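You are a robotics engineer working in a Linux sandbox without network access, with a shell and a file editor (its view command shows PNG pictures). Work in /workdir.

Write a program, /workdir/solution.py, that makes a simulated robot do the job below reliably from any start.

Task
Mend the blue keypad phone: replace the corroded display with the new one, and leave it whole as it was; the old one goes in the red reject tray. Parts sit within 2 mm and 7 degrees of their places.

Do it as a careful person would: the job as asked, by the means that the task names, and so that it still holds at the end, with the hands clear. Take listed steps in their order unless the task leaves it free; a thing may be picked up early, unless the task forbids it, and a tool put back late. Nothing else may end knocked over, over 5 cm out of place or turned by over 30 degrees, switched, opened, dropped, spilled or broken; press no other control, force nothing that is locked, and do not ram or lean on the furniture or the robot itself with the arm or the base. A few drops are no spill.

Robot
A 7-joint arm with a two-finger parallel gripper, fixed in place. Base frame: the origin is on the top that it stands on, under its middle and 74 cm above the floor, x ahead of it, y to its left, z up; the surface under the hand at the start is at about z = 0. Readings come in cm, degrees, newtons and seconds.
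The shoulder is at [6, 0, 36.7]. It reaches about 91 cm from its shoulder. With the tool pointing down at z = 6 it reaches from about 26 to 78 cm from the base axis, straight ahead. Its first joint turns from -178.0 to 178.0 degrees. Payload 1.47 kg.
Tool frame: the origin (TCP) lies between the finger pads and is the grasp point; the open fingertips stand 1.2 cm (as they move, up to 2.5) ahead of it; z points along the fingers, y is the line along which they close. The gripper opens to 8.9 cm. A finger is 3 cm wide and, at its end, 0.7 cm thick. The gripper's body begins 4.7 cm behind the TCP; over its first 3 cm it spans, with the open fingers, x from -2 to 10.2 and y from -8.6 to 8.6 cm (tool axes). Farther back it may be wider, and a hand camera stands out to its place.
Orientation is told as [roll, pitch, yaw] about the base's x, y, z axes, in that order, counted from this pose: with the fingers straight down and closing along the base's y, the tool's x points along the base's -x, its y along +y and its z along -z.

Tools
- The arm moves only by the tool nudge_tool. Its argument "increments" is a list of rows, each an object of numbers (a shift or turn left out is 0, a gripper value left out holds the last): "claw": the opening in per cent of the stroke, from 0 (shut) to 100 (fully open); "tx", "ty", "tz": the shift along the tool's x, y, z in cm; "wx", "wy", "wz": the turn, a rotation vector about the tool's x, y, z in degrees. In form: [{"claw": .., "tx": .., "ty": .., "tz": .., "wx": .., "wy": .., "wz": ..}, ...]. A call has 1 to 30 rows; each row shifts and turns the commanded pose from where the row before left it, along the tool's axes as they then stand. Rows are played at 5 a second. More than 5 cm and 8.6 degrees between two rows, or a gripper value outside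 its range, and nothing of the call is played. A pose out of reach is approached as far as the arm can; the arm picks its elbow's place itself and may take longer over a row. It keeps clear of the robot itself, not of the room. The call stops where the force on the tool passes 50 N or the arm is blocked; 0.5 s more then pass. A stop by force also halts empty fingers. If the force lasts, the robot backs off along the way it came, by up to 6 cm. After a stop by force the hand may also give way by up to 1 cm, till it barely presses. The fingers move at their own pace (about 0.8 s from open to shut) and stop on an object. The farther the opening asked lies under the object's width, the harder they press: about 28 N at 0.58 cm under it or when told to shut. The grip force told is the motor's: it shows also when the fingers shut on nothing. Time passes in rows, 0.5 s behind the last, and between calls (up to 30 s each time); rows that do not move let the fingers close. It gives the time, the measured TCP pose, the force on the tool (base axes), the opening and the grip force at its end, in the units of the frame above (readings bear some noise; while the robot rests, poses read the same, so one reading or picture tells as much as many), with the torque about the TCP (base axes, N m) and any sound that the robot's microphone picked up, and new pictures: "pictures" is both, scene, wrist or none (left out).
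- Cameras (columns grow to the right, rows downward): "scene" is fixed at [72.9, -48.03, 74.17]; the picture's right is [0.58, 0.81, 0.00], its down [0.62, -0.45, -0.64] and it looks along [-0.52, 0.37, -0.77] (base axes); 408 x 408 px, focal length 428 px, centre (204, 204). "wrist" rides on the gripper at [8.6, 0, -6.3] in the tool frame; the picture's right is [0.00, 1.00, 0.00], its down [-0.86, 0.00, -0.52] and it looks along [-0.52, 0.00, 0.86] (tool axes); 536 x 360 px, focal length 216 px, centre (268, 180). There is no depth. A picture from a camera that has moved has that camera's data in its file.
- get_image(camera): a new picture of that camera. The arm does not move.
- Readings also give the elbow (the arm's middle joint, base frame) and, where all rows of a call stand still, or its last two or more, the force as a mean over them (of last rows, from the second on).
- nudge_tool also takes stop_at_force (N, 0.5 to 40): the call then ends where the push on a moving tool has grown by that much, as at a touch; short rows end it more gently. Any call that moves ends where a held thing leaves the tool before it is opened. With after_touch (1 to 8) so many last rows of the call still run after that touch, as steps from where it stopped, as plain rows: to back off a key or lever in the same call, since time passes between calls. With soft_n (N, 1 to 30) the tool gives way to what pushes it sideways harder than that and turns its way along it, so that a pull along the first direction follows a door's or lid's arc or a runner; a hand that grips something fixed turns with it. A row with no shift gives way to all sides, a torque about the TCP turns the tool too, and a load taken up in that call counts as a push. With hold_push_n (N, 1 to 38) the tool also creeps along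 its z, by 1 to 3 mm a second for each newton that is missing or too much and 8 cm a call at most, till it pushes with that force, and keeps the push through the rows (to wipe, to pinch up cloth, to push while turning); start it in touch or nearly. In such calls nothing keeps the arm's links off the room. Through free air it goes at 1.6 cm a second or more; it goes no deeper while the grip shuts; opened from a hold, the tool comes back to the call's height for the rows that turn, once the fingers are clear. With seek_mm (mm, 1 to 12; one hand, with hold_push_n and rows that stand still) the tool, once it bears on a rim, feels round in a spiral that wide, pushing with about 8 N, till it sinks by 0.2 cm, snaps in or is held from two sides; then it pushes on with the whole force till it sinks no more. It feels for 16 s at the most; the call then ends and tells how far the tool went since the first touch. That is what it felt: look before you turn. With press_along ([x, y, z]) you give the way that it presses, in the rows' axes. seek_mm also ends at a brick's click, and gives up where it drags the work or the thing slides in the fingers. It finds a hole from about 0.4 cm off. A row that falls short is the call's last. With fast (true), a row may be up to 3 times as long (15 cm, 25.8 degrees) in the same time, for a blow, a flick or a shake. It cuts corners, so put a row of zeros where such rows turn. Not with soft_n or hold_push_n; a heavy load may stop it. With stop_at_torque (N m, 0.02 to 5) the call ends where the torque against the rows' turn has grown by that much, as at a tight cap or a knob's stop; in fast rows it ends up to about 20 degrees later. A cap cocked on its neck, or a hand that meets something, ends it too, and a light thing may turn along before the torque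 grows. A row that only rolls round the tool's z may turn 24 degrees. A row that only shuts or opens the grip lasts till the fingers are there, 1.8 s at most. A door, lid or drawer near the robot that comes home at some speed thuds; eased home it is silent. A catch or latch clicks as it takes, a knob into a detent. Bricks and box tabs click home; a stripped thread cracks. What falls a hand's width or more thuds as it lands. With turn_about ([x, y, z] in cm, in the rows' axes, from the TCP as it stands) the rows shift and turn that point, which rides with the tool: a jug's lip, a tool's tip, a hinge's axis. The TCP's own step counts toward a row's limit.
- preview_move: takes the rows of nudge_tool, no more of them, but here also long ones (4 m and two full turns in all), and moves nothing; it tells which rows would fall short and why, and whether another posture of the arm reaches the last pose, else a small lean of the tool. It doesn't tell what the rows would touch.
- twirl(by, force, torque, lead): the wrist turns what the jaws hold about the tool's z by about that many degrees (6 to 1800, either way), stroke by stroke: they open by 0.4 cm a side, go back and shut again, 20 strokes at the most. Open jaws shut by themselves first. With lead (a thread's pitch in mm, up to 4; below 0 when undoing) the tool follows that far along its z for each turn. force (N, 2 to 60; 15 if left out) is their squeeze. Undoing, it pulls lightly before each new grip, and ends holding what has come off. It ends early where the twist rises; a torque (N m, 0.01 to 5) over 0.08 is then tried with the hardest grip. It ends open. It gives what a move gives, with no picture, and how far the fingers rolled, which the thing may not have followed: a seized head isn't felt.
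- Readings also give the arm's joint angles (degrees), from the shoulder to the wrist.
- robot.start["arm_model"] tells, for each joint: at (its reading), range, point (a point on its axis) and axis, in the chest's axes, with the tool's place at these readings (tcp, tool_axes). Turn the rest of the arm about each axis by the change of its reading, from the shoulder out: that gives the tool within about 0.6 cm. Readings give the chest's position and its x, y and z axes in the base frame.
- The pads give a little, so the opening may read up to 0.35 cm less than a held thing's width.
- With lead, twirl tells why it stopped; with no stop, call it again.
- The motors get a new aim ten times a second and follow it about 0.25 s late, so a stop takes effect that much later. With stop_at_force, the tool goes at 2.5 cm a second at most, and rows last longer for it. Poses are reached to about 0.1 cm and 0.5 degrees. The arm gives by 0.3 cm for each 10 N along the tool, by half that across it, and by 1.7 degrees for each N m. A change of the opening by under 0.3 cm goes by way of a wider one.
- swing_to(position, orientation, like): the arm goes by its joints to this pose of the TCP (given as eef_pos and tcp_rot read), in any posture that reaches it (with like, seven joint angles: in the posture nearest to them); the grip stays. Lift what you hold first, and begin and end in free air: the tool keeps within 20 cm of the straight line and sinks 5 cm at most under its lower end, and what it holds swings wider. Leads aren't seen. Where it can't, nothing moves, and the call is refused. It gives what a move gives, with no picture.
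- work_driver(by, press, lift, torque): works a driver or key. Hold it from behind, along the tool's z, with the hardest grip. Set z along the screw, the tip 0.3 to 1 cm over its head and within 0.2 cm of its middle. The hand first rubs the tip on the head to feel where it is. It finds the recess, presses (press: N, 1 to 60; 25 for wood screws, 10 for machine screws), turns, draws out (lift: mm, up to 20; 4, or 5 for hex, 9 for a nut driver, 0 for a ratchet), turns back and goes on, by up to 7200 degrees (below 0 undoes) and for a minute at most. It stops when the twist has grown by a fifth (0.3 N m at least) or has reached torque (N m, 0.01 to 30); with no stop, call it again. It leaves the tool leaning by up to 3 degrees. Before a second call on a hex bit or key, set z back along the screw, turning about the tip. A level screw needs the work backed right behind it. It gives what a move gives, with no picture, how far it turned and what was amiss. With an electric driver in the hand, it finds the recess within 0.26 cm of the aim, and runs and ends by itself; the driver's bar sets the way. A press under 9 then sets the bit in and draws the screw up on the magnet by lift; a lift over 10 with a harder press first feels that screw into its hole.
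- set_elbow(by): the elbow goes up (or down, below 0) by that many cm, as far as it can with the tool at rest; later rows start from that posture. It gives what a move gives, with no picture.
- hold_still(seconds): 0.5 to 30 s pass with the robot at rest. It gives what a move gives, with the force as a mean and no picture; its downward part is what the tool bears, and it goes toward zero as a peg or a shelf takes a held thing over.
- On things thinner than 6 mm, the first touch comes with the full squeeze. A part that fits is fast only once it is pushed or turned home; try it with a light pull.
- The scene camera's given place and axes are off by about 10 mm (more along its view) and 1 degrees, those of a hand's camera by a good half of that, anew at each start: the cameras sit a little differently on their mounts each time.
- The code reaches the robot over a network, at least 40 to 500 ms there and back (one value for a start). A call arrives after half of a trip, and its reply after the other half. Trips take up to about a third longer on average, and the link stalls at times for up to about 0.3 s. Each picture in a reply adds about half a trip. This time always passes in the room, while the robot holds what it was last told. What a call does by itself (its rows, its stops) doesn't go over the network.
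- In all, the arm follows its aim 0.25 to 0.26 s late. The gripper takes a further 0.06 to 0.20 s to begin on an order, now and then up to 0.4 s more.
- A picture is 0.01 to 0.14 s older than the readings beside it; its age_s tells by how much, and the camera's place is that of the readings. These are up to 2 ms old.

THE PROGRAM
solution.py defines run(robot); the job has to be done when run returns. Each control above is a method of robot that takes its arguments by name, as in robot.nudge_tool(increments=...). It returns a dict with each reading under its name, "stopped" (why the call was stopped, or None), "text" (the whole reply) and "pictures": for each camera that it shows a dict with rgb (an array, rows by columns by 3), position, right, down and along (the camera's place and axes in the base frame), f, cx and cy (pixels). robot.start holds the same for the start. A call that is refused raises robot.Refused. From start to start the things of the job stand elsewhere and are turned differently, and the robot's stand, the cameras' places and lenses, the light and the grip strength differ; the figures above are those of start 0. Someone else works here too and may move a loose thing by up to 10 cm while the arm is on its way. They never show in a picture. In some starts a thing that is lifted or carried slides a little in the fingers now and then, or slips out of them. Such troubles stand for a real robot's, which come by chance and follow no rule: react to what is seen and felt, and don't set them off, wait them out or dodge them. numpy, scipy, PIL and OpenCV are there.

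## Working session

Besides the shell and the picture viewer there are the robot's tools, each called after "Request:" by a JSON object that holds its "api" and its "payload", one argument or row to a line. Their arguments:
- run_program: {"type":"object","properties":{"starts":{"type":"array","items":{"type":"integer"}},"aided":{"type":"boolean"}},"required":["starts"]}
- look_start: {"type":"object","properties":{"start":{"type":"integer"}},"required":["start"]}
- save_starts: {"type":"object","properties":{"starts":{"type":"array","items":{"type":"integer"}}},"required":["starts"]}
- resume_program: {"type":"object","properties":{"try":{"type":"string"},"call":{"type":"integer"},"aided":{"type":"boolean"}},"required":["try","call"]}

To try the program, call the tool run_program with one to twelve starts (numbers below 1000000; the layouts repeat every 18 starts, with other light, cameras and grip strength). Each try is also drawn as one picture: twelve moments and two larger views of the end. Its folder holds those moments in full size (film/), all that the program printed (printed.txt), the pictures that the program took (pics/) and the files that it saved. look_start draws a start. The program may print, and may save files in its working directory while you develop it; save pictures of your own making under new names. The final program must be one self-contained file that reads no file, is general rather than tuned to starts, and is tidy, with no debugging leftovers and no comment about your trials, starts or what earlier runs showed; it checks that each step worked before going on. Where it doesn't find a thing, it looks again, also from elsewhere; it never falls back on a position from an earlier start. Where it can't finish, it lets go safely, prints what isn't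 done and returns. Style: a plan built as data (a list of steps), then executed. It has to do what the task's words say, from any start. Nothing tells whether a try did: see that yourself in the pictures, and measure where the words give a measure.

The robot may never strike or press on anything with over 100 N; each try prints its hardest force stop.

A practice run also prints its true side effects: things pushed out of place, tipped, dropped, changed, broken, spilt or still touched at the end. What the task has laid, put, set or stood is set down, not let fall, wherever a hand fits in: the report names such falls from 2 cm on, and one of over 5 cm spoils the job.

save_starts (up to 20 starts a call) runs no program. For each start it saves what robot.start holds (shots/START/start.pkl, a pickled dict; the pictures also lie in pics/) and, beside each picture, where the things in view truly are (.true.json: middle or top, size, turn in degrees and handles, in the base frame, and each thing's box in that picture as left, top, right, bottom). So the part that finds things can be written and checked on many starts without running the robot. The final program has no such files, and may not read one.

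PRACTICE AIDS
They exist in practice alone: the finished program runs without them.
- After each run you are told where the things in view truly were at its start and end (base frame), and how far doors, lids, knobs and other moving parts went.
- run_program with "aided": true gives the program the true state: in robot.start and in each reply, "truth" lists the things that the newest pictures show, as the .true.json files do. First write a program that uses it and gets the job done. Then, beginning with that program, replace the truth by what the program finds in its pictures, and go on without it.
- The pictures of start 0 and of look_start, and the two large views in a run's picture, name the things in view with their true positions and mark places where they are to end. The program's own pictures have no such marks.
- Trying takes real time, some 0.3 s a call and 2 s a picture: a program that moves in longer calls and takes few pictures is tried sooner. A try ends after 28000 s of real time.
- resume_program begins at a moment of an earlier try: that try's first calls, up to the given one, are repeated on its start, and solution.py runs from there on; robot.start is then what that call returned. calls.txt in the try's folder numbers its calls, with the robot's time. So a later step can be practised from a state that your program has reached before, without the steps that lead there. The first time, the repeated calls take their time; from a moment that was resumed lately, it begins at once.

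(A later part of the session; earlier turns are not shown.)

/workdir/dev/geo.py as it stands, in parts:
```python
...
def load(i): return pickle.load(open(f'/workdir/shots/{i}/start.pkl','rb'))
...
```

View /workdir/a.png

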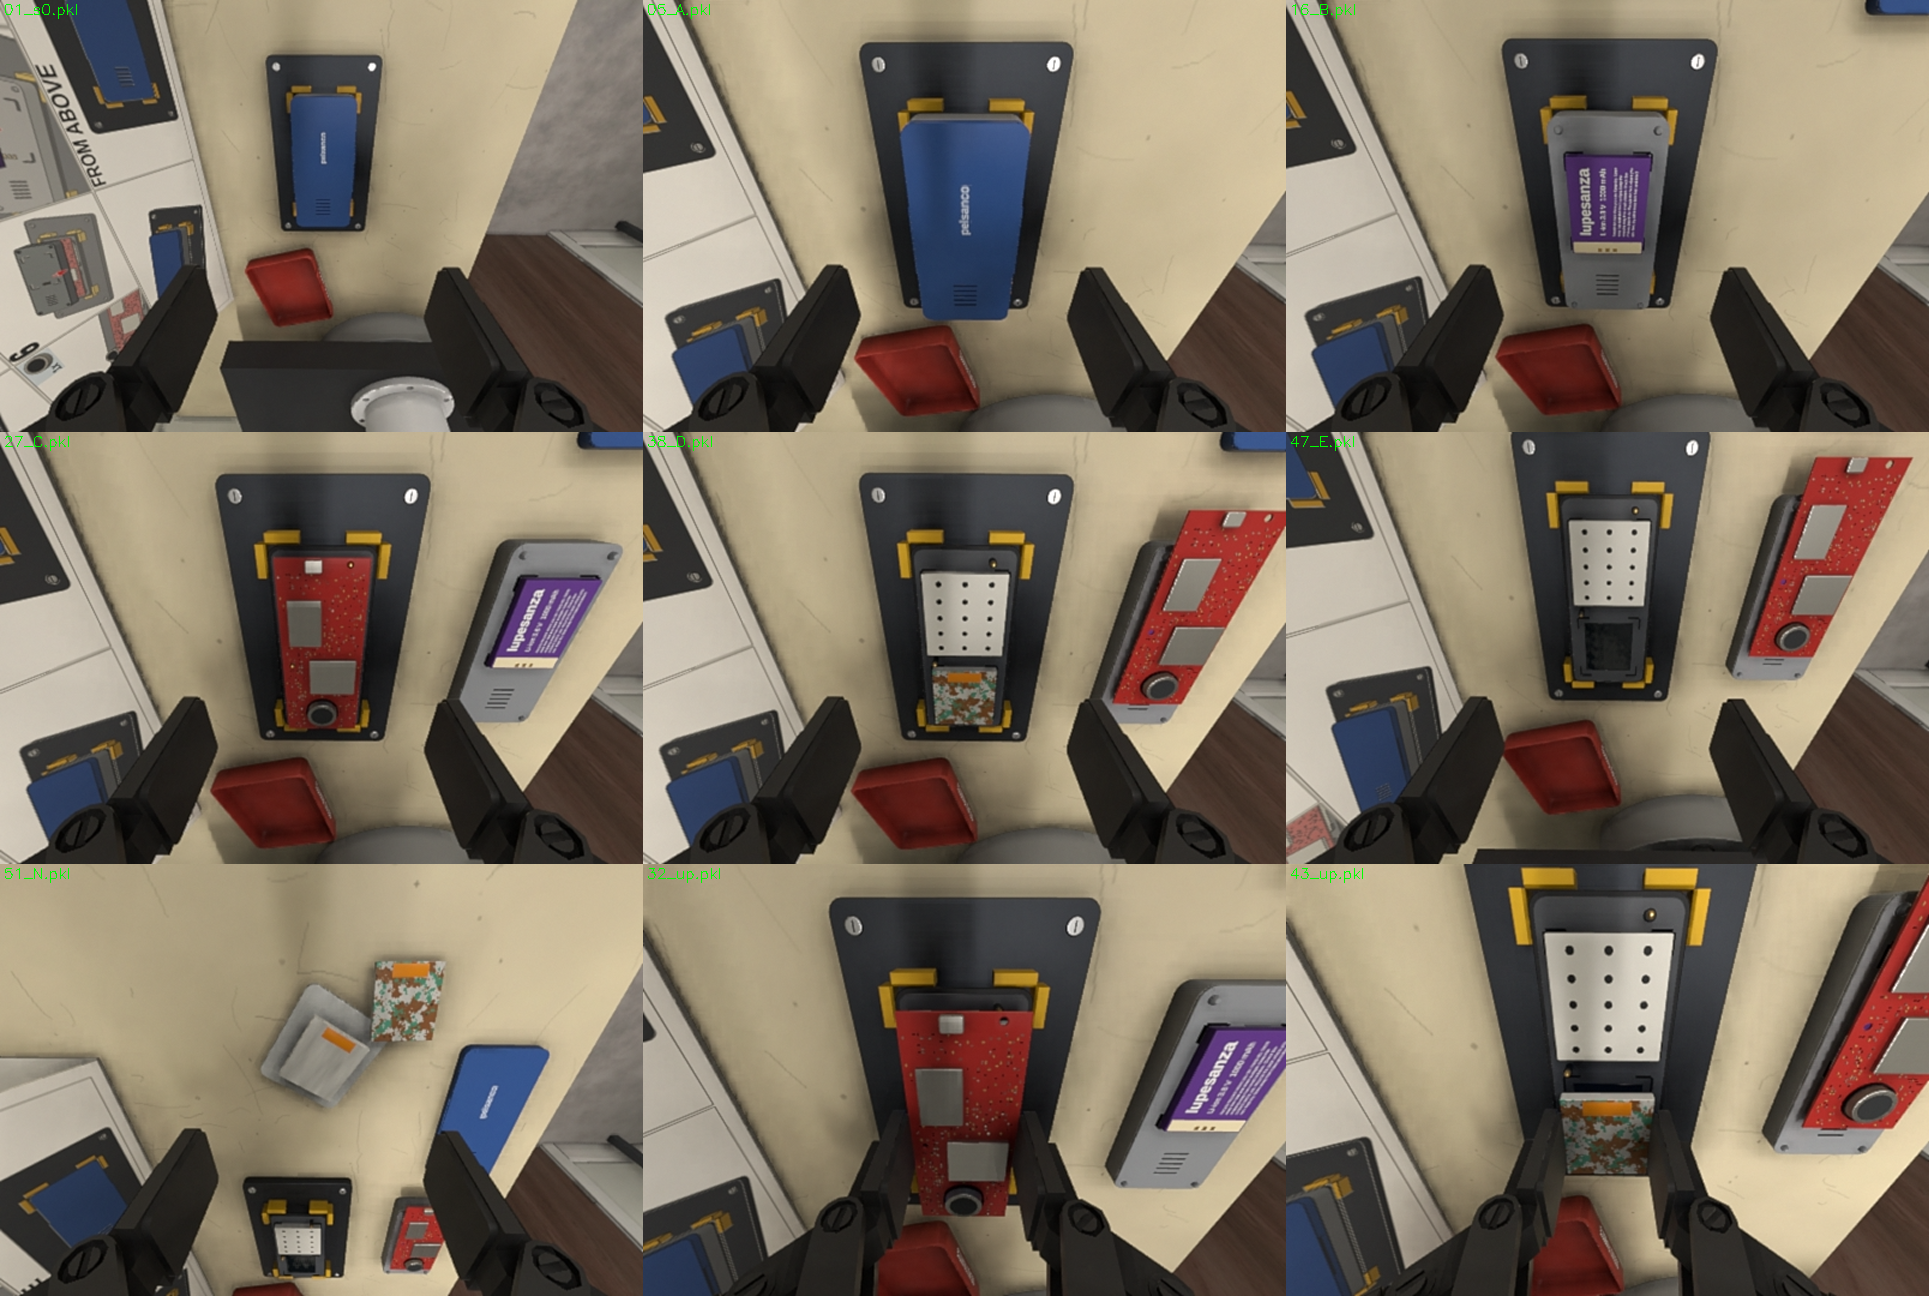

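```bash
cd /workdir; for r in runs/010_start*; do echo == $r; grep -n -B3 -A2 "left the tool" $r/calls.txt $r/printed.txt $r/log.txt 2>/dev/null | cut -c1-260 | head -24; done; cat dev/e13.py; head -c 2500 runs/016_start16/log.txt; python - <<'E'
import pickle
s=pickle.load(open('/workdir/shots/0/start.pkl','rb')); print(s['arm_model']); print(s.keys())
E
```

```text
== runs/010_start0
runs/010_start0/printed.txt-6-CHK left blue battery cover inhand [-0.1   0.12  6.8 ] yaw -0.1 tilt 0 w 6.6 0.0
runs/010_start0/printed.txt-7-  EVENT 30.2 None ['heard: pop'] [35.01, -9.92, 5.28] 5.42
runs/010_start0/printed.txt-8-CHK up grey inner housing inhand [-0.07 -0.04  1.74] yaw 0.1 tilt 0 w 5.42 27.1
runs/010_start0/printed.txt:9:  EVENT 33.3 stopped in row 5: the held thing left the tool; the commanded pose is now the measured one [] [48.96, -22.06, 7.22] 4.78
runs/010_start0/printed.txt-10-CHK over grey inner housing inhand [3.97 2.65 5.91] yaw 5.1 tilt 4 w 4.78 0.1
runs/010_start0/printed.txt-11-CHK near grey inner housing inhand [4.   0.65 1.89] yaw 3.1 tilt 4 w 5.01 0.6
--
runs/010_start0/printed.txt-26-CHK near new display inhand [0.04 0.03 2.24] yaw -0.3 tilt 0 w 3.83 26.5
runs/010_start0/printed.txt-27-  set new display z touch 2.16 end 2.16 want 2.19
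runs/010_start0/printed.txt-28-CHK left new display inhand [ 0.05 -0.04  4.21] yaw -0.3 tilt 0 w 4.83 0.0
runs/010_start0/printed.txt:29:  EVENT stopped in row 3: the held thing left the tool; the commanded pose is now the measured one
runs/010_start0/printed.txt-30-CHK up red circuit board inhand [-1.09  0.29  4.76] yaw 2.1 tilt 15 w 3.86 0.1
runs/010_start0/printed.txt-31-CHK over red circuit board inhand [-17.25 -11.56   4.65] yaw 2.1 tilt 15 w 3.86 0.0
runs/010_start0/printed.txt-32-CHK near red circuit board inhand [-17.16 -11.57   3.61] yaw 2.1 tilt 15 w 3.86 0.0
runs/010_start0/printed.txt-33-  set red circuit board z touch 2.52 end 2.52 want 2.17
runs/010_start0/printed.txt-34-CHK left red circuit board inhand [-17.18 -11.65   4.74] yaw 2.1 tilt 15 w 5.48 0.0
runs/010_start0/printed.txt:35:  EVENT 135.8 stopped in row 1: the held thing left the tool; the commanded pose is now the measured one [] [49.35, -21.83, 6.94] 5.19
runs/010_start0/printed.txt-36-CHK up grey inner housing inhand [4.99 0.34 5.6 ] yaw 0.2 tilt 4 w 5.19 2.4
runs/010_start0/printed.txt-37-CHK over grey inner housing inhand [ -9.54 -11.41   6.05] yaw 0.1 tilt 4 w 4.74 0.0
runs/010_start0/printed.txt-38-CHK near grey inner housing inhand [ -9.4  -11.49   3.91] yaw 0.1 tilt 4 w 4.74 0.1
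runs/010_start0/printed.txt-39-  set grey inner housing z touch 2.03 end 2.01 want 2.27
runs/010_start0/printed.txt-40-CHK left grey inner housing inhand [ -9.45 -11.34   5.84] yaw 0.0 tilt 4 w 6.37 0.0
runs/010_start0/printed.txt:41:  EVENT 158.5 stopped in row 9: the held thing left the tool; the commanded pose is now the measured one [] [34.95, -21.88, 3.01] 5.02
runs/010_start0/printed.txt-42-CHK up blue battery cover inhand [ 0.58 -0.14  6.64] yaw -3.0 tilt 0 w 4.95 0.1
== runs/010_start11
runs/010_start11/printed.txt-22-CHK near red circuit board inhand [3.54 2.82 2.23] yaw -0.4 tilt 0 w 5.46 27.6
runs/010_start11/printed.txt-23-  set red circuit board z touch 3.17 end 3.17 want 1.70
runs/010_start11/printed.txt-24-CHK left red circuit board inhand [3.55 2.87 2.27] yaw -0.4 tilt 1 w 5.62 3.4
runs/010_start11/printed.txt:25:  EVENT 55.0 stopped in row 5: the held thing left the tool; the commanded pose is now the measured one [] [12.13, -30.95, 6.43] 4.57
runs/010_start11/printed.txt-26-  EVENT 63.2 None ['heard: snap'] [10.01, -32.21, 5.08] 3.54
runs/010_start11/printed.txt-27-CHK up corroded display inhand [0.31 0.21 4.11] yaw 0.6 tilt 0 w 3.45 3.6
runs/010_start11/printed.txt-28-CHK over corroded display inhand [-5.08 -0.8   4.27] yaw 0.5 tilt 0 w 3.45 2.8
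runs/010_start11/printed.txt:29:  EVENT 66.9 stopped in row 3: the held thing left the tool; the commanded pose is now the measured one [] [11.29, -24.52, 3.29] 4.73
runs/010_start11/printed.txt-30-CHK near corroded display inhand [-8.42 -1.24  1.59] yaw 0.6 tilt 0 w 3.26 0.0
runs/010_start11/printed.txt-31-  set corroded display z touch 0.77 end 0.77 want 0.55
--
runs/010_start11/printed.txt-35-  EVENT 77.8 None ['the forearm leant on something, up to 6 N'] [10.52, -38.68, 7.79] 4.96
runs/010_start11/printed.txt-36-  EVENT 80.1 None ['heard: snap'] [11.22, -38.91, 5.04] 5.65
runs/010_start11/printed.txt-37-  EVENT 81.5 None ['the forearm leant on something, up to 10 N'] [9.61, -39.47, 4.36] 5.27
runs/010_start11/printed.txt:38:  EVENT 90.5 stopped in row 5: the held thing left the tool; the commanded pose is now the measured one [] [9.38, -39.52, 5.04] 3.38
runs/010_start11/printed.txt-39-CHK up new display inhand [-16.61   0.18   3.45] yaw 24.3 tilt 0 w 3.38 0.5
runs/010_start11/printed.txt-40-CHK over new display inhand [-30.5    1.97   3.26] yaw 31.1 tilt 0 w 3.31 0.8
== runs/010_start16
== runs/010_start18
runs/010_start18/printed.txt-21-  set corroded display z touch 2.32 end 2.32 want 0.55
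runs/010_start18/printed.txt-22-CHK left corroded display inhand [ 0.27  0.42 14.82] yaw -2.4 tilt 0 w 4.81 0.0
runs/010_start18/printed.txt-23-CHK up new display inhand [ 0.06 -0.03  2.26] yaw -0.2 tilt 1 w 3.8 24.2
runs/010_start18/printed.txt:24:  EVENT 133.9 stopped in row 6: the held thing left the tool; the commanded pose is now the measured one ['heard: thud'] [33.83, -10.62, 15.37] 3.19
runs/010_start18/printed.txt-25-CHK over new display inhand [-0.39  8.62 14.95] yaw -7.3 tilt 0 w 3.19 0.0
runs/010_start18/printed.txt-26-CHK near new display inhand [-2.25  7.84  4.83] yaw -7.4 tilt 0 w 3.19 0.1
def run(robot):
    a=Arm(robot); R=Rz(180)@R0; o=np.array([35.,10,0])
    def P(x,y,z): return o+[x,y,z]
    def grab(src,w,up=1.2):
        a.go(src+[0,0,2+tip(w)],R,claw=w+.8); a.fine(src+[0,0,tip(w)+.5],R,n=1); a.fine(src+[0,0,tip(w)],R,n=2); a.claw(w-0.6); h=a.p.copy()
        log('grab',h-o,a.last['width'],a.last['finger_force'])
        a.go(a.p+[0,0,up],R,step=0.1); return h
    h=a.p.copy(); a.go(a.p+[0,0,1.2],R,step=0.1)
    for dx,dy,da in [(.1,0,0),(-.15,0,0),(.2,0,0),(0,.12,0),(0,-.2,0),(.1,.1,2),(0,0,0)]:
        Rr=Rz(da)@R; q=h+[dx,dy,0]
        a.go(q+[0,0,.7],Rr); a.go(a.p-[0,0,1.5],step=0.1,stop_at_force=2.5); e1=a.p-h
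        a.claw(4.6); a.go(a.p+[0,0,1.5]); a.pic('rel'); log('disp',(dx,dy,da),'touch',e1,a.T('corroded display'))
        if dx or dy:
            c=np.array(a.W['corroded display']['centre']); h2=grab(np.array([c[0],c[1],2.15]),3.8); h=P(-3,0,0)+[h2[0]-c[0],0,h2[2]]
    def carry(dst,zc,w):
        a.go([a.p[0],a.p[1],zc+tip(w)],R); a.go([dst[0],dst[1],zc+tip(w)],R)
    a.go(a.p+[0,0,3]); carry(P(16,-12,0),5,4.5); a.pic('x'); c=np.array(a.W['red circuit board']['centre']); log(a.T('red circuit board'))
    h2=grab(np.array([c[0]-.1,c[1],1.7]),4.5); carry(o,4,4.5)
    for k in range(6):
        a.fine(P(0,0,2.15+tip(4.5)+.6),R,n=2); a.go(a.p-[0,0,1.5],step=0.1,stop_at_force=2.5); log('board',a.p-o)
        if a.p[2]<4.68: break
    a.claw(5.3); a.go(a.p+[0,0,3]); a.pic('x'); log(a.T('red circuit board'))
    def trials(name,h,offs,**kw):
        for dx,dy,da in offs:
            Rr=Rz(da)@R; q=h+[dx,dy,0]
            a.go(q+[0,0,1.3],Rr); a.fine(q+[0,0,1.],Rr,n=2); e0=a.p-h; a.pic('near'); log('   ',a.p,a.T(name))
            a.go(a.p-[0,0,1.5],step=0.1,stop_at_force=2.5); e1=a.p-h
            a.go(a.p-[0,0,1.],step=0.1,stop_at_force=12,**kw); e2=a.p-h; s=a.heard
            a.pic('pressed')
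            log(name,(dx,dy,da),'above',e0,'touch',e1,'press',e2,a.last['contact_force'],s,a.T(name))
            a.go(a.p+[0,0,1.5],step=0.13)
    O=[(0,0,0),(.12,0,0),(-.2,0,0),(0,.12,0),(0,-.2,0),(0,0,1.5),(.3,0,0)]
    carry(P(14,-12,0),5,5.4); a.pic('x'); c=np.array(a.W['grey inner housing']['centre'])
    h2=grab(np.array([c[0],c[1],.4]),5.4); carry(o,5,5.4); h=P(0,0,2.3+tip(5.4))
    trials('grey inner housing',h,O)
    a.fine(h+[0,0,1.],R,n=2); a.go(a.p-[0,0,1.5],step=0.1,stop_at_force=15); a.claw(6.3); a.go(a.p+[0,0,4])
    carry(P(0,-12,0),6,5.6); a.pic('x'); c=np.array(a.W['blue battery cover']['centre'])
    h2=grab(np.array([c[0],c[1],.1]),5.6); carry(o,5,5.6); h=P(0,0,3.4+tip(5.6))
    trials('blue battery cover',h,O)
15 ['red circu [35.0, 4.4, 14.1] yaw 0.0 tilt 16 z [13.3, 15.0]', 'round spe [31.2, 4.5, 14.3] yaw 0.0 tilt 16 z [13.8, 14.8]']
30 ['red circu [35.0, 4.1, 14.5] yaw 0.0 tilt 30 z [13.1, 15.8]', 'round spe [31.2, 4.2, 14.6] yaw 0.0 tilt 30 z [14.0, 15.3]']
45 ['red circu [34.9, 3.7, 14.7] yaw 0.0 tilt 45 z [12.9, 16.5]', 'round spe [31.0, 3.9, 14.8] yaw 0.0 tilt 45 z [14.0, 15.6]']
60 ['red circu [35.1, 3.4, 15.1] yaw 0.0 tilt 60 z [13.0, 17.1]', 'round spe [31.2, 3.6, 15.2] yaw 0.0 tilt 60 z [14.3, 16.1]']
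80 ['red circu [34.9, 3.2, 15.7] yaw 0.0 tilt 80 z [13.5, 18.0]', 'round spe [31.0, 3.4, 15.7] yaw -1.0 tilt 80 z [14.7, 16.7]']
{'at': [-46.61, -22.47, 5.02, 152.19, 2.5, 50.22, 136.41], 'range': [[-175.0, 175.0], [-116.0, 118.0], [-175.0, 175.0], [-3.0, 181.0], [-175.0, 175.0], [-95.0, 178.0], [-175.0, 175.0]], 'point': [[6.0, 0.0, 0.0], [6.0, 0.0, 0.0], [-1.69, 8.14, 27.08], [1.96, 4.94, 29.08], [24.86, -16.37, 13.12], [24.86, -16.37, 13.12], [30.36, -21.61, 3.42]], 'axis': [[0.0, 0.0, 1.0], [0.7267, 0.687, 0.0], [-0.2625, 0.2777, 0.9241], [0.6683, 0.7431, -0.0335], [0.5569, -0.5297, -0.6398], [0.6892, 0.7246, 0.0], [0.0, 0.0, -1.0]], 'slides': [False, False, False, False, False, False, False], 'tcp': [30.37, -21.61, -11.56], 'tool_axes': [[-1.0, -0.0005, 0.0], [-0.0005, 1.0, 0.0], [0.0, 0.0, -1.0]]}
dict_keys(['stopped', 'text', 't', 'eef_pos', 'tcp_rot', 'contact_force', 'wrist_torque', 'width', 'finger_force', 'joint angles', 'elbow', 'chest position', 'chest axes', 'pictures', 'arm_model'])
```

```bash
cd /workdir; cat dev/e12.py; cat runs/017_start16/log.txt | cut -c1-220 | head -50; cat runs/015_start16/log.txt | cut -c1-220 | head -40
```

```text
def run(robot):
    a=Arm(robot); R=a.R.copy(); h=a.p.copy(); log(h)
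    a.go(a.p+[0,0,1.2],R,step=0.1)
    def seq(d,n):
        c=np.zeros(3); p0=a.p.copy()
        for s in [1]*n+[-1]*(2*n)+[1]*n:
            t=a.R.T@(np.array(d)*s); c+=np.array(d)*s
            a.take(robot.nudge_tool(increments=[dict(tx=float(t[0]),ty=float(t[1]),tz=float(t[2]))]))
            log('cmd',c,'got',a.p-p0,a.last['tcp_rot'])
        for i in range(2):
            a.take(robot.hold_still(seconds=2)); log('still',a.p-p0,a.last['tcp_rot'])
    seq([0,.03,0],7); seq([.03,0,0],7); seq([0,0,.03],7)
    def trials(name,h,offs,F,up=0.7,mm=3):
        for dx,dy,da in offs:
            Rr=Rz(da)@R; q=h+[dx,dy,0]
            a.go(q+[0,0,up+.3],Rr); n=a.fine(q+[0,0,up],Rr,n=2); e0=(a.p-h)
            a.go(a.p-[0,0,1.5],step=0.1,stop_at_force=2.5); e1=(a.p-h); t0=a.last['t']
            a.take(robot.nudge_tool(increments=[{}]*3,hold_push_n=F,seek_mm=mm)); e2=(a.p-h); f2=a.last['contact_force']
            log(name,(dx,dy,da),'touch',e1,'seek',e2,f2,'yaw %.1f'%((a.last['tcp_rot'][2]-rpy(R)[2]+180)%360-180),'%.1f s'%(a.last['t']-t0),a.last['stopped'],a.heard)
            a.go(a.p+[0,0,1.3],step=0.13); a.pic('after'); log('   ',a.p,a.T('red circuit board'),a.T('round speaker'))
    trials('board',h,[(.15,0,0),(-.2,0,0),(0,.2,0),(.15,-.15,1),(0,0,0)],5)
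   EV ['heard: pop']
15 ['grey inne [35.1, 4.4, 14.3] yaw 0.0 tilt 15 z [12.7, 15.9]', 'purple ke [36.9, 4.7, 15.2] yaw 0.0 tilt 15 z [14.4, 16.0]']
30 ['grey inne [35.1, 4.1, 14.5] yaw 0.0 tilt 30 z [12.4, 16.6]', 'purple ke [37.0, 4.6, 15.2] yaw 0.0 tilt 30 z [14.0, 16.4]']
45 ['grey inne [35.1, 3.7, 14.7] yaw 0.0 tilt 45 z [12.2, 17.3]', 'purple ke [36.9, 4.3, 15.3] yaw 0.0 tilt 45 z [13.8, 16.9]']
60 ['grey inne [35.0, 3.4, 15.1] yaw 0.0 tilt 60 z [12.3, 17.8]', 'purple ke [36.9, 4.2, 15.5] yaw 0.0 tilt 60 z [13.7, 17.3]']
   EV ['the wrist leant on something, up to 11 N']
80 ['grey inne [35.1, 3.4, 15.8] yaw 0.0 tilt 80 z [13.0, 18.6]', 'purple ke [36.9, 4.2, 15.9] yaw 0.0 tilt 80 z [14.0, 17.8]']
disp (0.1, 0, 0) touch [ 0.1  -0.02  0.19] corroded  [32.0, 10.0, 2.2] yaw 0.0 tilt 0 z [2.0, 2.5]
grab [-2.96  0.05  4.61] 3.76 14.1
disp (-0.15, 0, 0) touch [-0.06 -0.01  0.06] corroded  [32.0, 10.0, 2.2] yaw 0.0 tilt 0 z [2.0, 2.5]
grab [-3.04 -0.01  4.56] 3.81 14.0
disp (0.2, 0, 0) touch [0.25 0.01 0.23] corroded  [32.3, 10.0, 2.3] yaw 0.0 tilt 3 z [2.0, 2.7]
grab [-2.69  0.02  4.6 ] 3.81 13.8
disp (0, 0.12, 0) touch [-0.02  0.09  0.1 ] corroded  [32.0, 10.0, 2.2] yaw 0.0 tilt 0 z [2.0, 2.5]
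grab [-3.07  0.02  4.63] 3.81 14.0
disp (0, -0.2, 0) touch [ 0.01 -0.22  0.26] corroded  [32.0, 9.8, 2.3] yaw 0.0 tilt 3 z [2.0, 2.7]
grab [-2.93 -0.24  4.65] 3.8 13.8
disp (0.1, 0.1, 2) touch [0.12 0.08 0.07] corroded  [32.0, 10.0, 2.2] yaw 0.0 tilt 0 z [2.0, 2.5]
grab [-2.98 -0.03  4.59] 3.83 14.2
disp (0, 0, 0) touch [ 0.03 -0.01  0.02] corroded  [32.0, 10.0, 2.2] yaw 0.0 tilt 0 z [2.0, 2.5]
red circu [51.0, -2.0, 2.2] yaw 0.0 tilt 0 z [2.0, 2.4]
grab [ 15.87 -12.04   4.07] 4.52 16.3
board [-0.06 -0.02  4.54]
red circu [35.1, 10.0, 2.7] yaw 0.0 tilt 0 z [2.5, 2.9]
grab [ 14.26 -11.79   2.66] 5.42 16.0
    [35.03  9.94  5.51] grey inne [35.0, 10.0, 3.7] yaw 0.0 tilt 0 z [2.9, 4.6]
   EV ['heard: snap']
grey inner housing (0, 0, 0) above [ 0.03 -0.06  0.98] touch [ 0.03 -0.05  0.11] press [ 0.04  0.02 -0.01] [0.4, 0.4, 1.4] ['heard: snap'] grey inne [35.0, 10.0, 2.7] yaw 0.0 tilt 0 z [1.9, 3.6]
   EV ['heard: pop']
    [35.1  10.09  5.49] grey inne [35.0, 10.1, 3.7] yaw 0.0 tilt 1 z [2.8, 4.6]
   EV ['heard: snap']
grey inner housing (0.12, 0, 0) above [0.1  0.09 0.96] touch [0.06 0.04 0.  ] press [ 0.06  0.04 -0.01] [-1.8, -1.7, 1.2] [] grey inne [35.0, 10.0, 2.7] yaw 0.0 tilt 0 z [1.9, 3.6]
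   EV ['heard: pop']
    [34.79  9.96  5.57] grey inne [34.7, 9.9, 3.8] yaw 0.0 tilt 0 z [2.9, 4.6]
   EV ['heard: snap']
grey inner housing (-0.2, 0, 0) above [-0.21 -0.04  1.04] touch [-0.13  0.    0.09] press [ 0.05  0.   -0.03] [3.1, 2.9, -2.1] ['heard: snap'] grey inne [35.0, 10.0, 2.7] yaw 0.0 tilt 0 z [1.9, 3.6]
   EV ['heard: pop']
    [34.95 10.13  5.49] grey inne [34.9, 10.1, 3.7] yaw 0.0 tilt 1 z [2.8, 4.6]
   EV ['heard: snap']
grey inner housing (0, 0.12, 0) above [-0.05  0.13  0.96] touch [0.01 0.07 0.12] press [ 0.05  0.03 -0.03] [2.4, -2.4, -0.4] ['heard: snap'] grey inne [35.0, 10.0, 2.7] yaw 0.0 tilt 0 z [1.9, 3.6]
   EV ['heard: pop']
    [34.96  9.78  5.47] grey inne [34.9, 9.8, 3.7] yaw 0.0 tilt 1 z [2.8, 4.6]
   EV ['heard: snap']
grey inner housing (0, -0.2, 0) above [-0.04 -0.22  0.94] touch [-0.03 -0.22  0.69] press [ 0.01 -0.19  0.03] [0.6, 1.2, 0.2] ['heard: snap'] grey inne [35.0, 9.8, 2.8] yaw 0.0 tilt 0 z [1.9, 3.6]
   EV ['heard: pop']
    [35.02  9.94  5.6 ] grey inne [34.9, 9.9, 3.8] yaw 1.0 tilt 1 z [2.9, 4.7]
grey inner housing (0, 0, 1.5) above [ 0.02 -0.06  1.07] touch [0.01 0.01 0.07] press [0.05 0.03 0.02] [-0.4, -0.3, 3.8] [] grey inne [35.0, 10.0, 2.8] yaw 1.0 tilt 0 z [2.0, 3.7]
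```

```bash
cd /workdir; grep -rh -i "posture" runs/*/log.txt runs/*/printed.txt | cut -c1-420 | sort | uniq -c | sort -rn | head -20; cat dev/e15.py; cat runs/021_start17/log.txt | cut -c1-300 | head -60
```

```text
      1 3 psi -23 40 0.9s row 4 (row 4: the arm would meet the robot's body; short by 0.9 cm and 0.0 degrees; no clear posture reaches t
      1 3 psi -23 30 0.5s row 3, 4 (row 3: the arm would meet the robot's body; short by 0.4 cm and 2.0 degrees; no clear posture reache
      1 3 psi -23 20 0.5s row 3, 4 (row 3: the arm would meet the robot's body; short by 1.0 cm and 4.0 degrees; no clear posture reache
      1 3 psi -23 10 0.5s row 4 (row 4: the arm would meet the robot's body; short by 0.7 cm and 0.0 degrees; no clear posture reaches t
      1 3 psi -23 10 0.5s row 3, 4 (row 3: the arm would meet the robot's body; short by 1.5 cm and 6.0 degrees; no clear posture reache
      1 3 psi -23 0 0.6s row 3, 4 (row 3: joint 4 at its end (1 is at the shoulder); short by 5.3 cm and 18.0 degrees; no clear posture
      1 3 20 [ 0.79 -0.51  0.34] [ 0.29 -0.19 -0.94] would fall short: row 1, 2 (row 1: joint 4 at its end (1 is at the shoulder); short by 8.2 cm and 71.0 degrees; no clear posture reaches the last pose from here; it does with the tool turned by [-12.0, 8.0, -5.0] degrees about the base axes) 
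      1 3 20 [ 0.59 -0.73  0.34] [ 0.22 -0.27 -0.94] would fall short: row 1, 2 (row 1: the arm would meet the robot's body; short by 10.9 cm and 50.0 degrees; no clear posture reaches the last pose from here) 
      1 3 0 [ 0.84 -0.54  0.  ] [ 0.  0. -1.] would fall short: row 2 (row 2: the arm would meet the robot's body; short by 5.3 cm and 0.0 degrees; another posture of the arm reaches the last pose) 
      1 3 0 [ 0.63 -0.78  0.  ] [ 0.  0. -1.] would fall short: row 1, 2 (row 1: the arm would meet the robot's body; short by 6.8 cm and 37.0 degrees; no clear posture reaches the last pose from here; it does with the tool turned by [3.0, 30.0, 0.0] degrees about the base axes) 
      1 3 -20 [ 0.59 -0.73 -0.34] [-0.22  0.27 -0.94] would fall short: row 2 (row 2: the arm would meet the robot's body; short by 3.3 cm and 0.0 degrees; no clear posture reaches the last pose from here; it does with the tool turned by [-18.0, 22.0, 10.0] degrees about the base axes) 
      1 2 psi -96 40 1.4s rt: row 5, 6, 7, 8, 9 (row 5: the arm would meet the robot's body; short by 1.9 cm and 20.0 degrees; no clear posture reaches the last pose from here)
      1 2 psi -96 30 1.1s rt: row 5, 6, 7, 8, 9 (row 5: the arm would meet the robot's body; short by 1.7 cm and 17.0 degrees; no clear posture reaches the last pose from here)
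      1 2 psi -96 20 1.5s rt: row 5, 6, 7, 8, 9 (row 5: the arm would meet the robot's body; short by 1.4 cm and 14.0 degrees; no clear posture reaches the last pose from here)
      1 2 psi -96 10 1.4s ort: row 5, 6, 7, 8, 9 (row 5: the arm would meet the robot's body; short by 0.8 cm and 8.0 degrees; no clear posture reaches the last pose from here)
      1 2 psi -96 0 1.5s short: row 6, 7, 8, 9 (row 6: the arm would meet the robot's body; short by 2.7 cm and 25.0 degrees; no clear posture reaches the last pose from here)
      1 2 psi -113 40 0.6s row 6, 7, 8 (row 6: the arm would meet the robot's body; short by 0.4 cm and 4.0 degrees; no clear posture rea
      1 2 psi -113 30 0.6s row 7, 8 (row 7: the arm would meet the robot's body; short by 2.1 cm and 21.0 degrees; no clear posture reach
      1 2 psi -113 20 0.9s row 6, 7 (row 6: the arm would meet the robot's body; short by 2.0 cm and 20.0 degrees; no clear posture reach
      1 2 psi -113 20 0.6s row 5, 6, 7 (row 5: the arm would meet the robot's body; short by 1.6 cm and 18.0 degrees; no clear posture re
import time
def run(robot):
    a=Arm(robot)
    t=a.W['blue battery cover']; o=np.array(t['centre'][:2]+[0.]); Rp=Rz(t['yaw'])
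    R=min([Rp@R0,Rp@Rz(180)@R0],key=lambda R:np.linalg.norm(polar(o,R)[3:]))
    u=polar(a.p,a.R); u[2]=max(u[2],32); v=polar(o,R); v[1]=max(v[1],31); v[2]=u[2]; w=v.copy(); w[2]=20
    travel(a,unpolar(u),unpolar(v),unpolar(w)); a.pic('s0')
    travel(a,(o+[0,0,12],R)); a.pic('s1')
    t=a.W['new display']; c=np.array(t['centre'][:2]+[1.45]); log(t)
    for k in range(4):
        for lean in(0,10,20,30,40):
            Rg=Rz(t['yaw']+90*k)@R0; psi=polar(c,Rg)[5]
            Rg=Rg@Ry(-lean if abs(psi)<90 else lean)
            p=c-Rg[:,2]*2.4+[0,0,.5*np.sin(np.radians(lean))]
            q=p-Rg[:,2]*3
            t0=time.time(); r=robot.preview_move(increments=prows([(a.p,a.R),(q,Rg),(p,Rg)],step=8,astep=25))
            log(k,'psi %.0f'%psi,lean,'%.1fs'%(time.time()-t0),r['would fall short'][:110] if 'would fall short' in r else 'OK')
at [36.3  -6.37 20.04] err [-0.05 -0.05  0.04] [-5.7, -18.8, -6.6, 159.0, -3.3, 39.9, -9.5] [1.44, -0.3, 66.17]
at [30.07 -5.04 11.92] err [ 0.07 -0.04 -0.08] [-6.6, -13.2, -6.8, 174.0, -4.6, 19.2, -8.8] [4.34, -0.37, 66.28]
{'name': 'new display', 'centre': [16.7, -5.6, 1.6], 'size': [4.4, 3.8, 0.5], 'yaw': -141.0, 'tilt': 0, 'foot_top_z': [1.3, 1.8]}
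0 psi 67 0 0.5s row 2, 3 (row 2: joint 4 at its end (1 is at the shoulder); short by 5.2 cm and 14.0 degrees; no clear posture
0 psi 67 10 0.5s row 2, 3 (row 2: joint 4 at its end (1 is at the shoulder); short by 1.9 cm and 5.0 degrees; no clear posture 
0 psi 67 20 0.5s row 3 (row 3: the arm would meet the robot's body; short by 2.1 cm and 1.0 degrees; no clear posture reaches t
0 psi 67 30 0.3s OK
0 psi 67 40 0.3s OK
1 psi 157 0 0.7s row 4, 5, 6, 7 (row 4: joint 4 at its end (1 is at the shoulder); short by 0.5 cm and 4.0 degrees; no clear po
1 psi 157 10 0.6s row 5, 6, 7 (row 5: the arm would meet the robot's body; short by 0.5 cm and 5.0 degrees; no clear posture rea
1 psi 157 20 0.7s row 6, 7 (row 6: the arm would meet the robot's body; short by 1.9 cm and 19.0 degrees; no clear posture reach
1 psi 157 30 0.6s row 6, 7 (row 6: the arm would meet the robot's body; short by 1.0 cm and 10.0 degrees; no clear posture reach
1 psi 157 40 0.6s row 7 (row 7: the arm would meet the robot's body; short by 0.9 cm and 0.0 degrees; no clear posture reaches t
2 psi -113 0 0.5s row 4, 5, 6, 7 (row 4: joint 4 at its end (1 is at the shoulder); short by 0.4 cm and 3.0 degrees; no clear po
2 psi -113 10 0.5s row 5, 6, 7 (row 5: the arm would meet the robot's body; short by 2.2 cm and 24.0 degrees; no clear posture re
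2 psi -113 20 0.6s row 5, 6, 7 (row 5: the arm would meet the robot's body; short by 1.6 cm and 18.0 degrees; no clear posture re
2 psi -113 30 0.5s OK
2 psi -113 40 0.5s OK
3 psi -23 0 0.4s row 2, 3, 4 (row 2: joint 4 at its end (1 is at the shoulder); short by 0.5 cm and 1.0 degrees; no clear postu
3 psi -23 10 0.5s row 3, 4 (row 3: the arm would meet the robot's body; short by 1.5 cm and 6.0 degrees; no clear posture reache
3 psi -23 20 0.5s row 3, 4 (row 3: the arm would meet the robot's body; short by 1.0 cm and 4.0 degrees; no clear posture reache
3 psi -23 30 0.5s row 3, 4 (row 3: the arm would meet the robot's body; short by 0.4 cm and 2.0 degrees; no clear posture reache
3 psi -23 40 0.9s row 4 (row 4: the arm would meet the robot's body; short by 0.9 cm and 0.0 degrees; no clear posture reaches t
```

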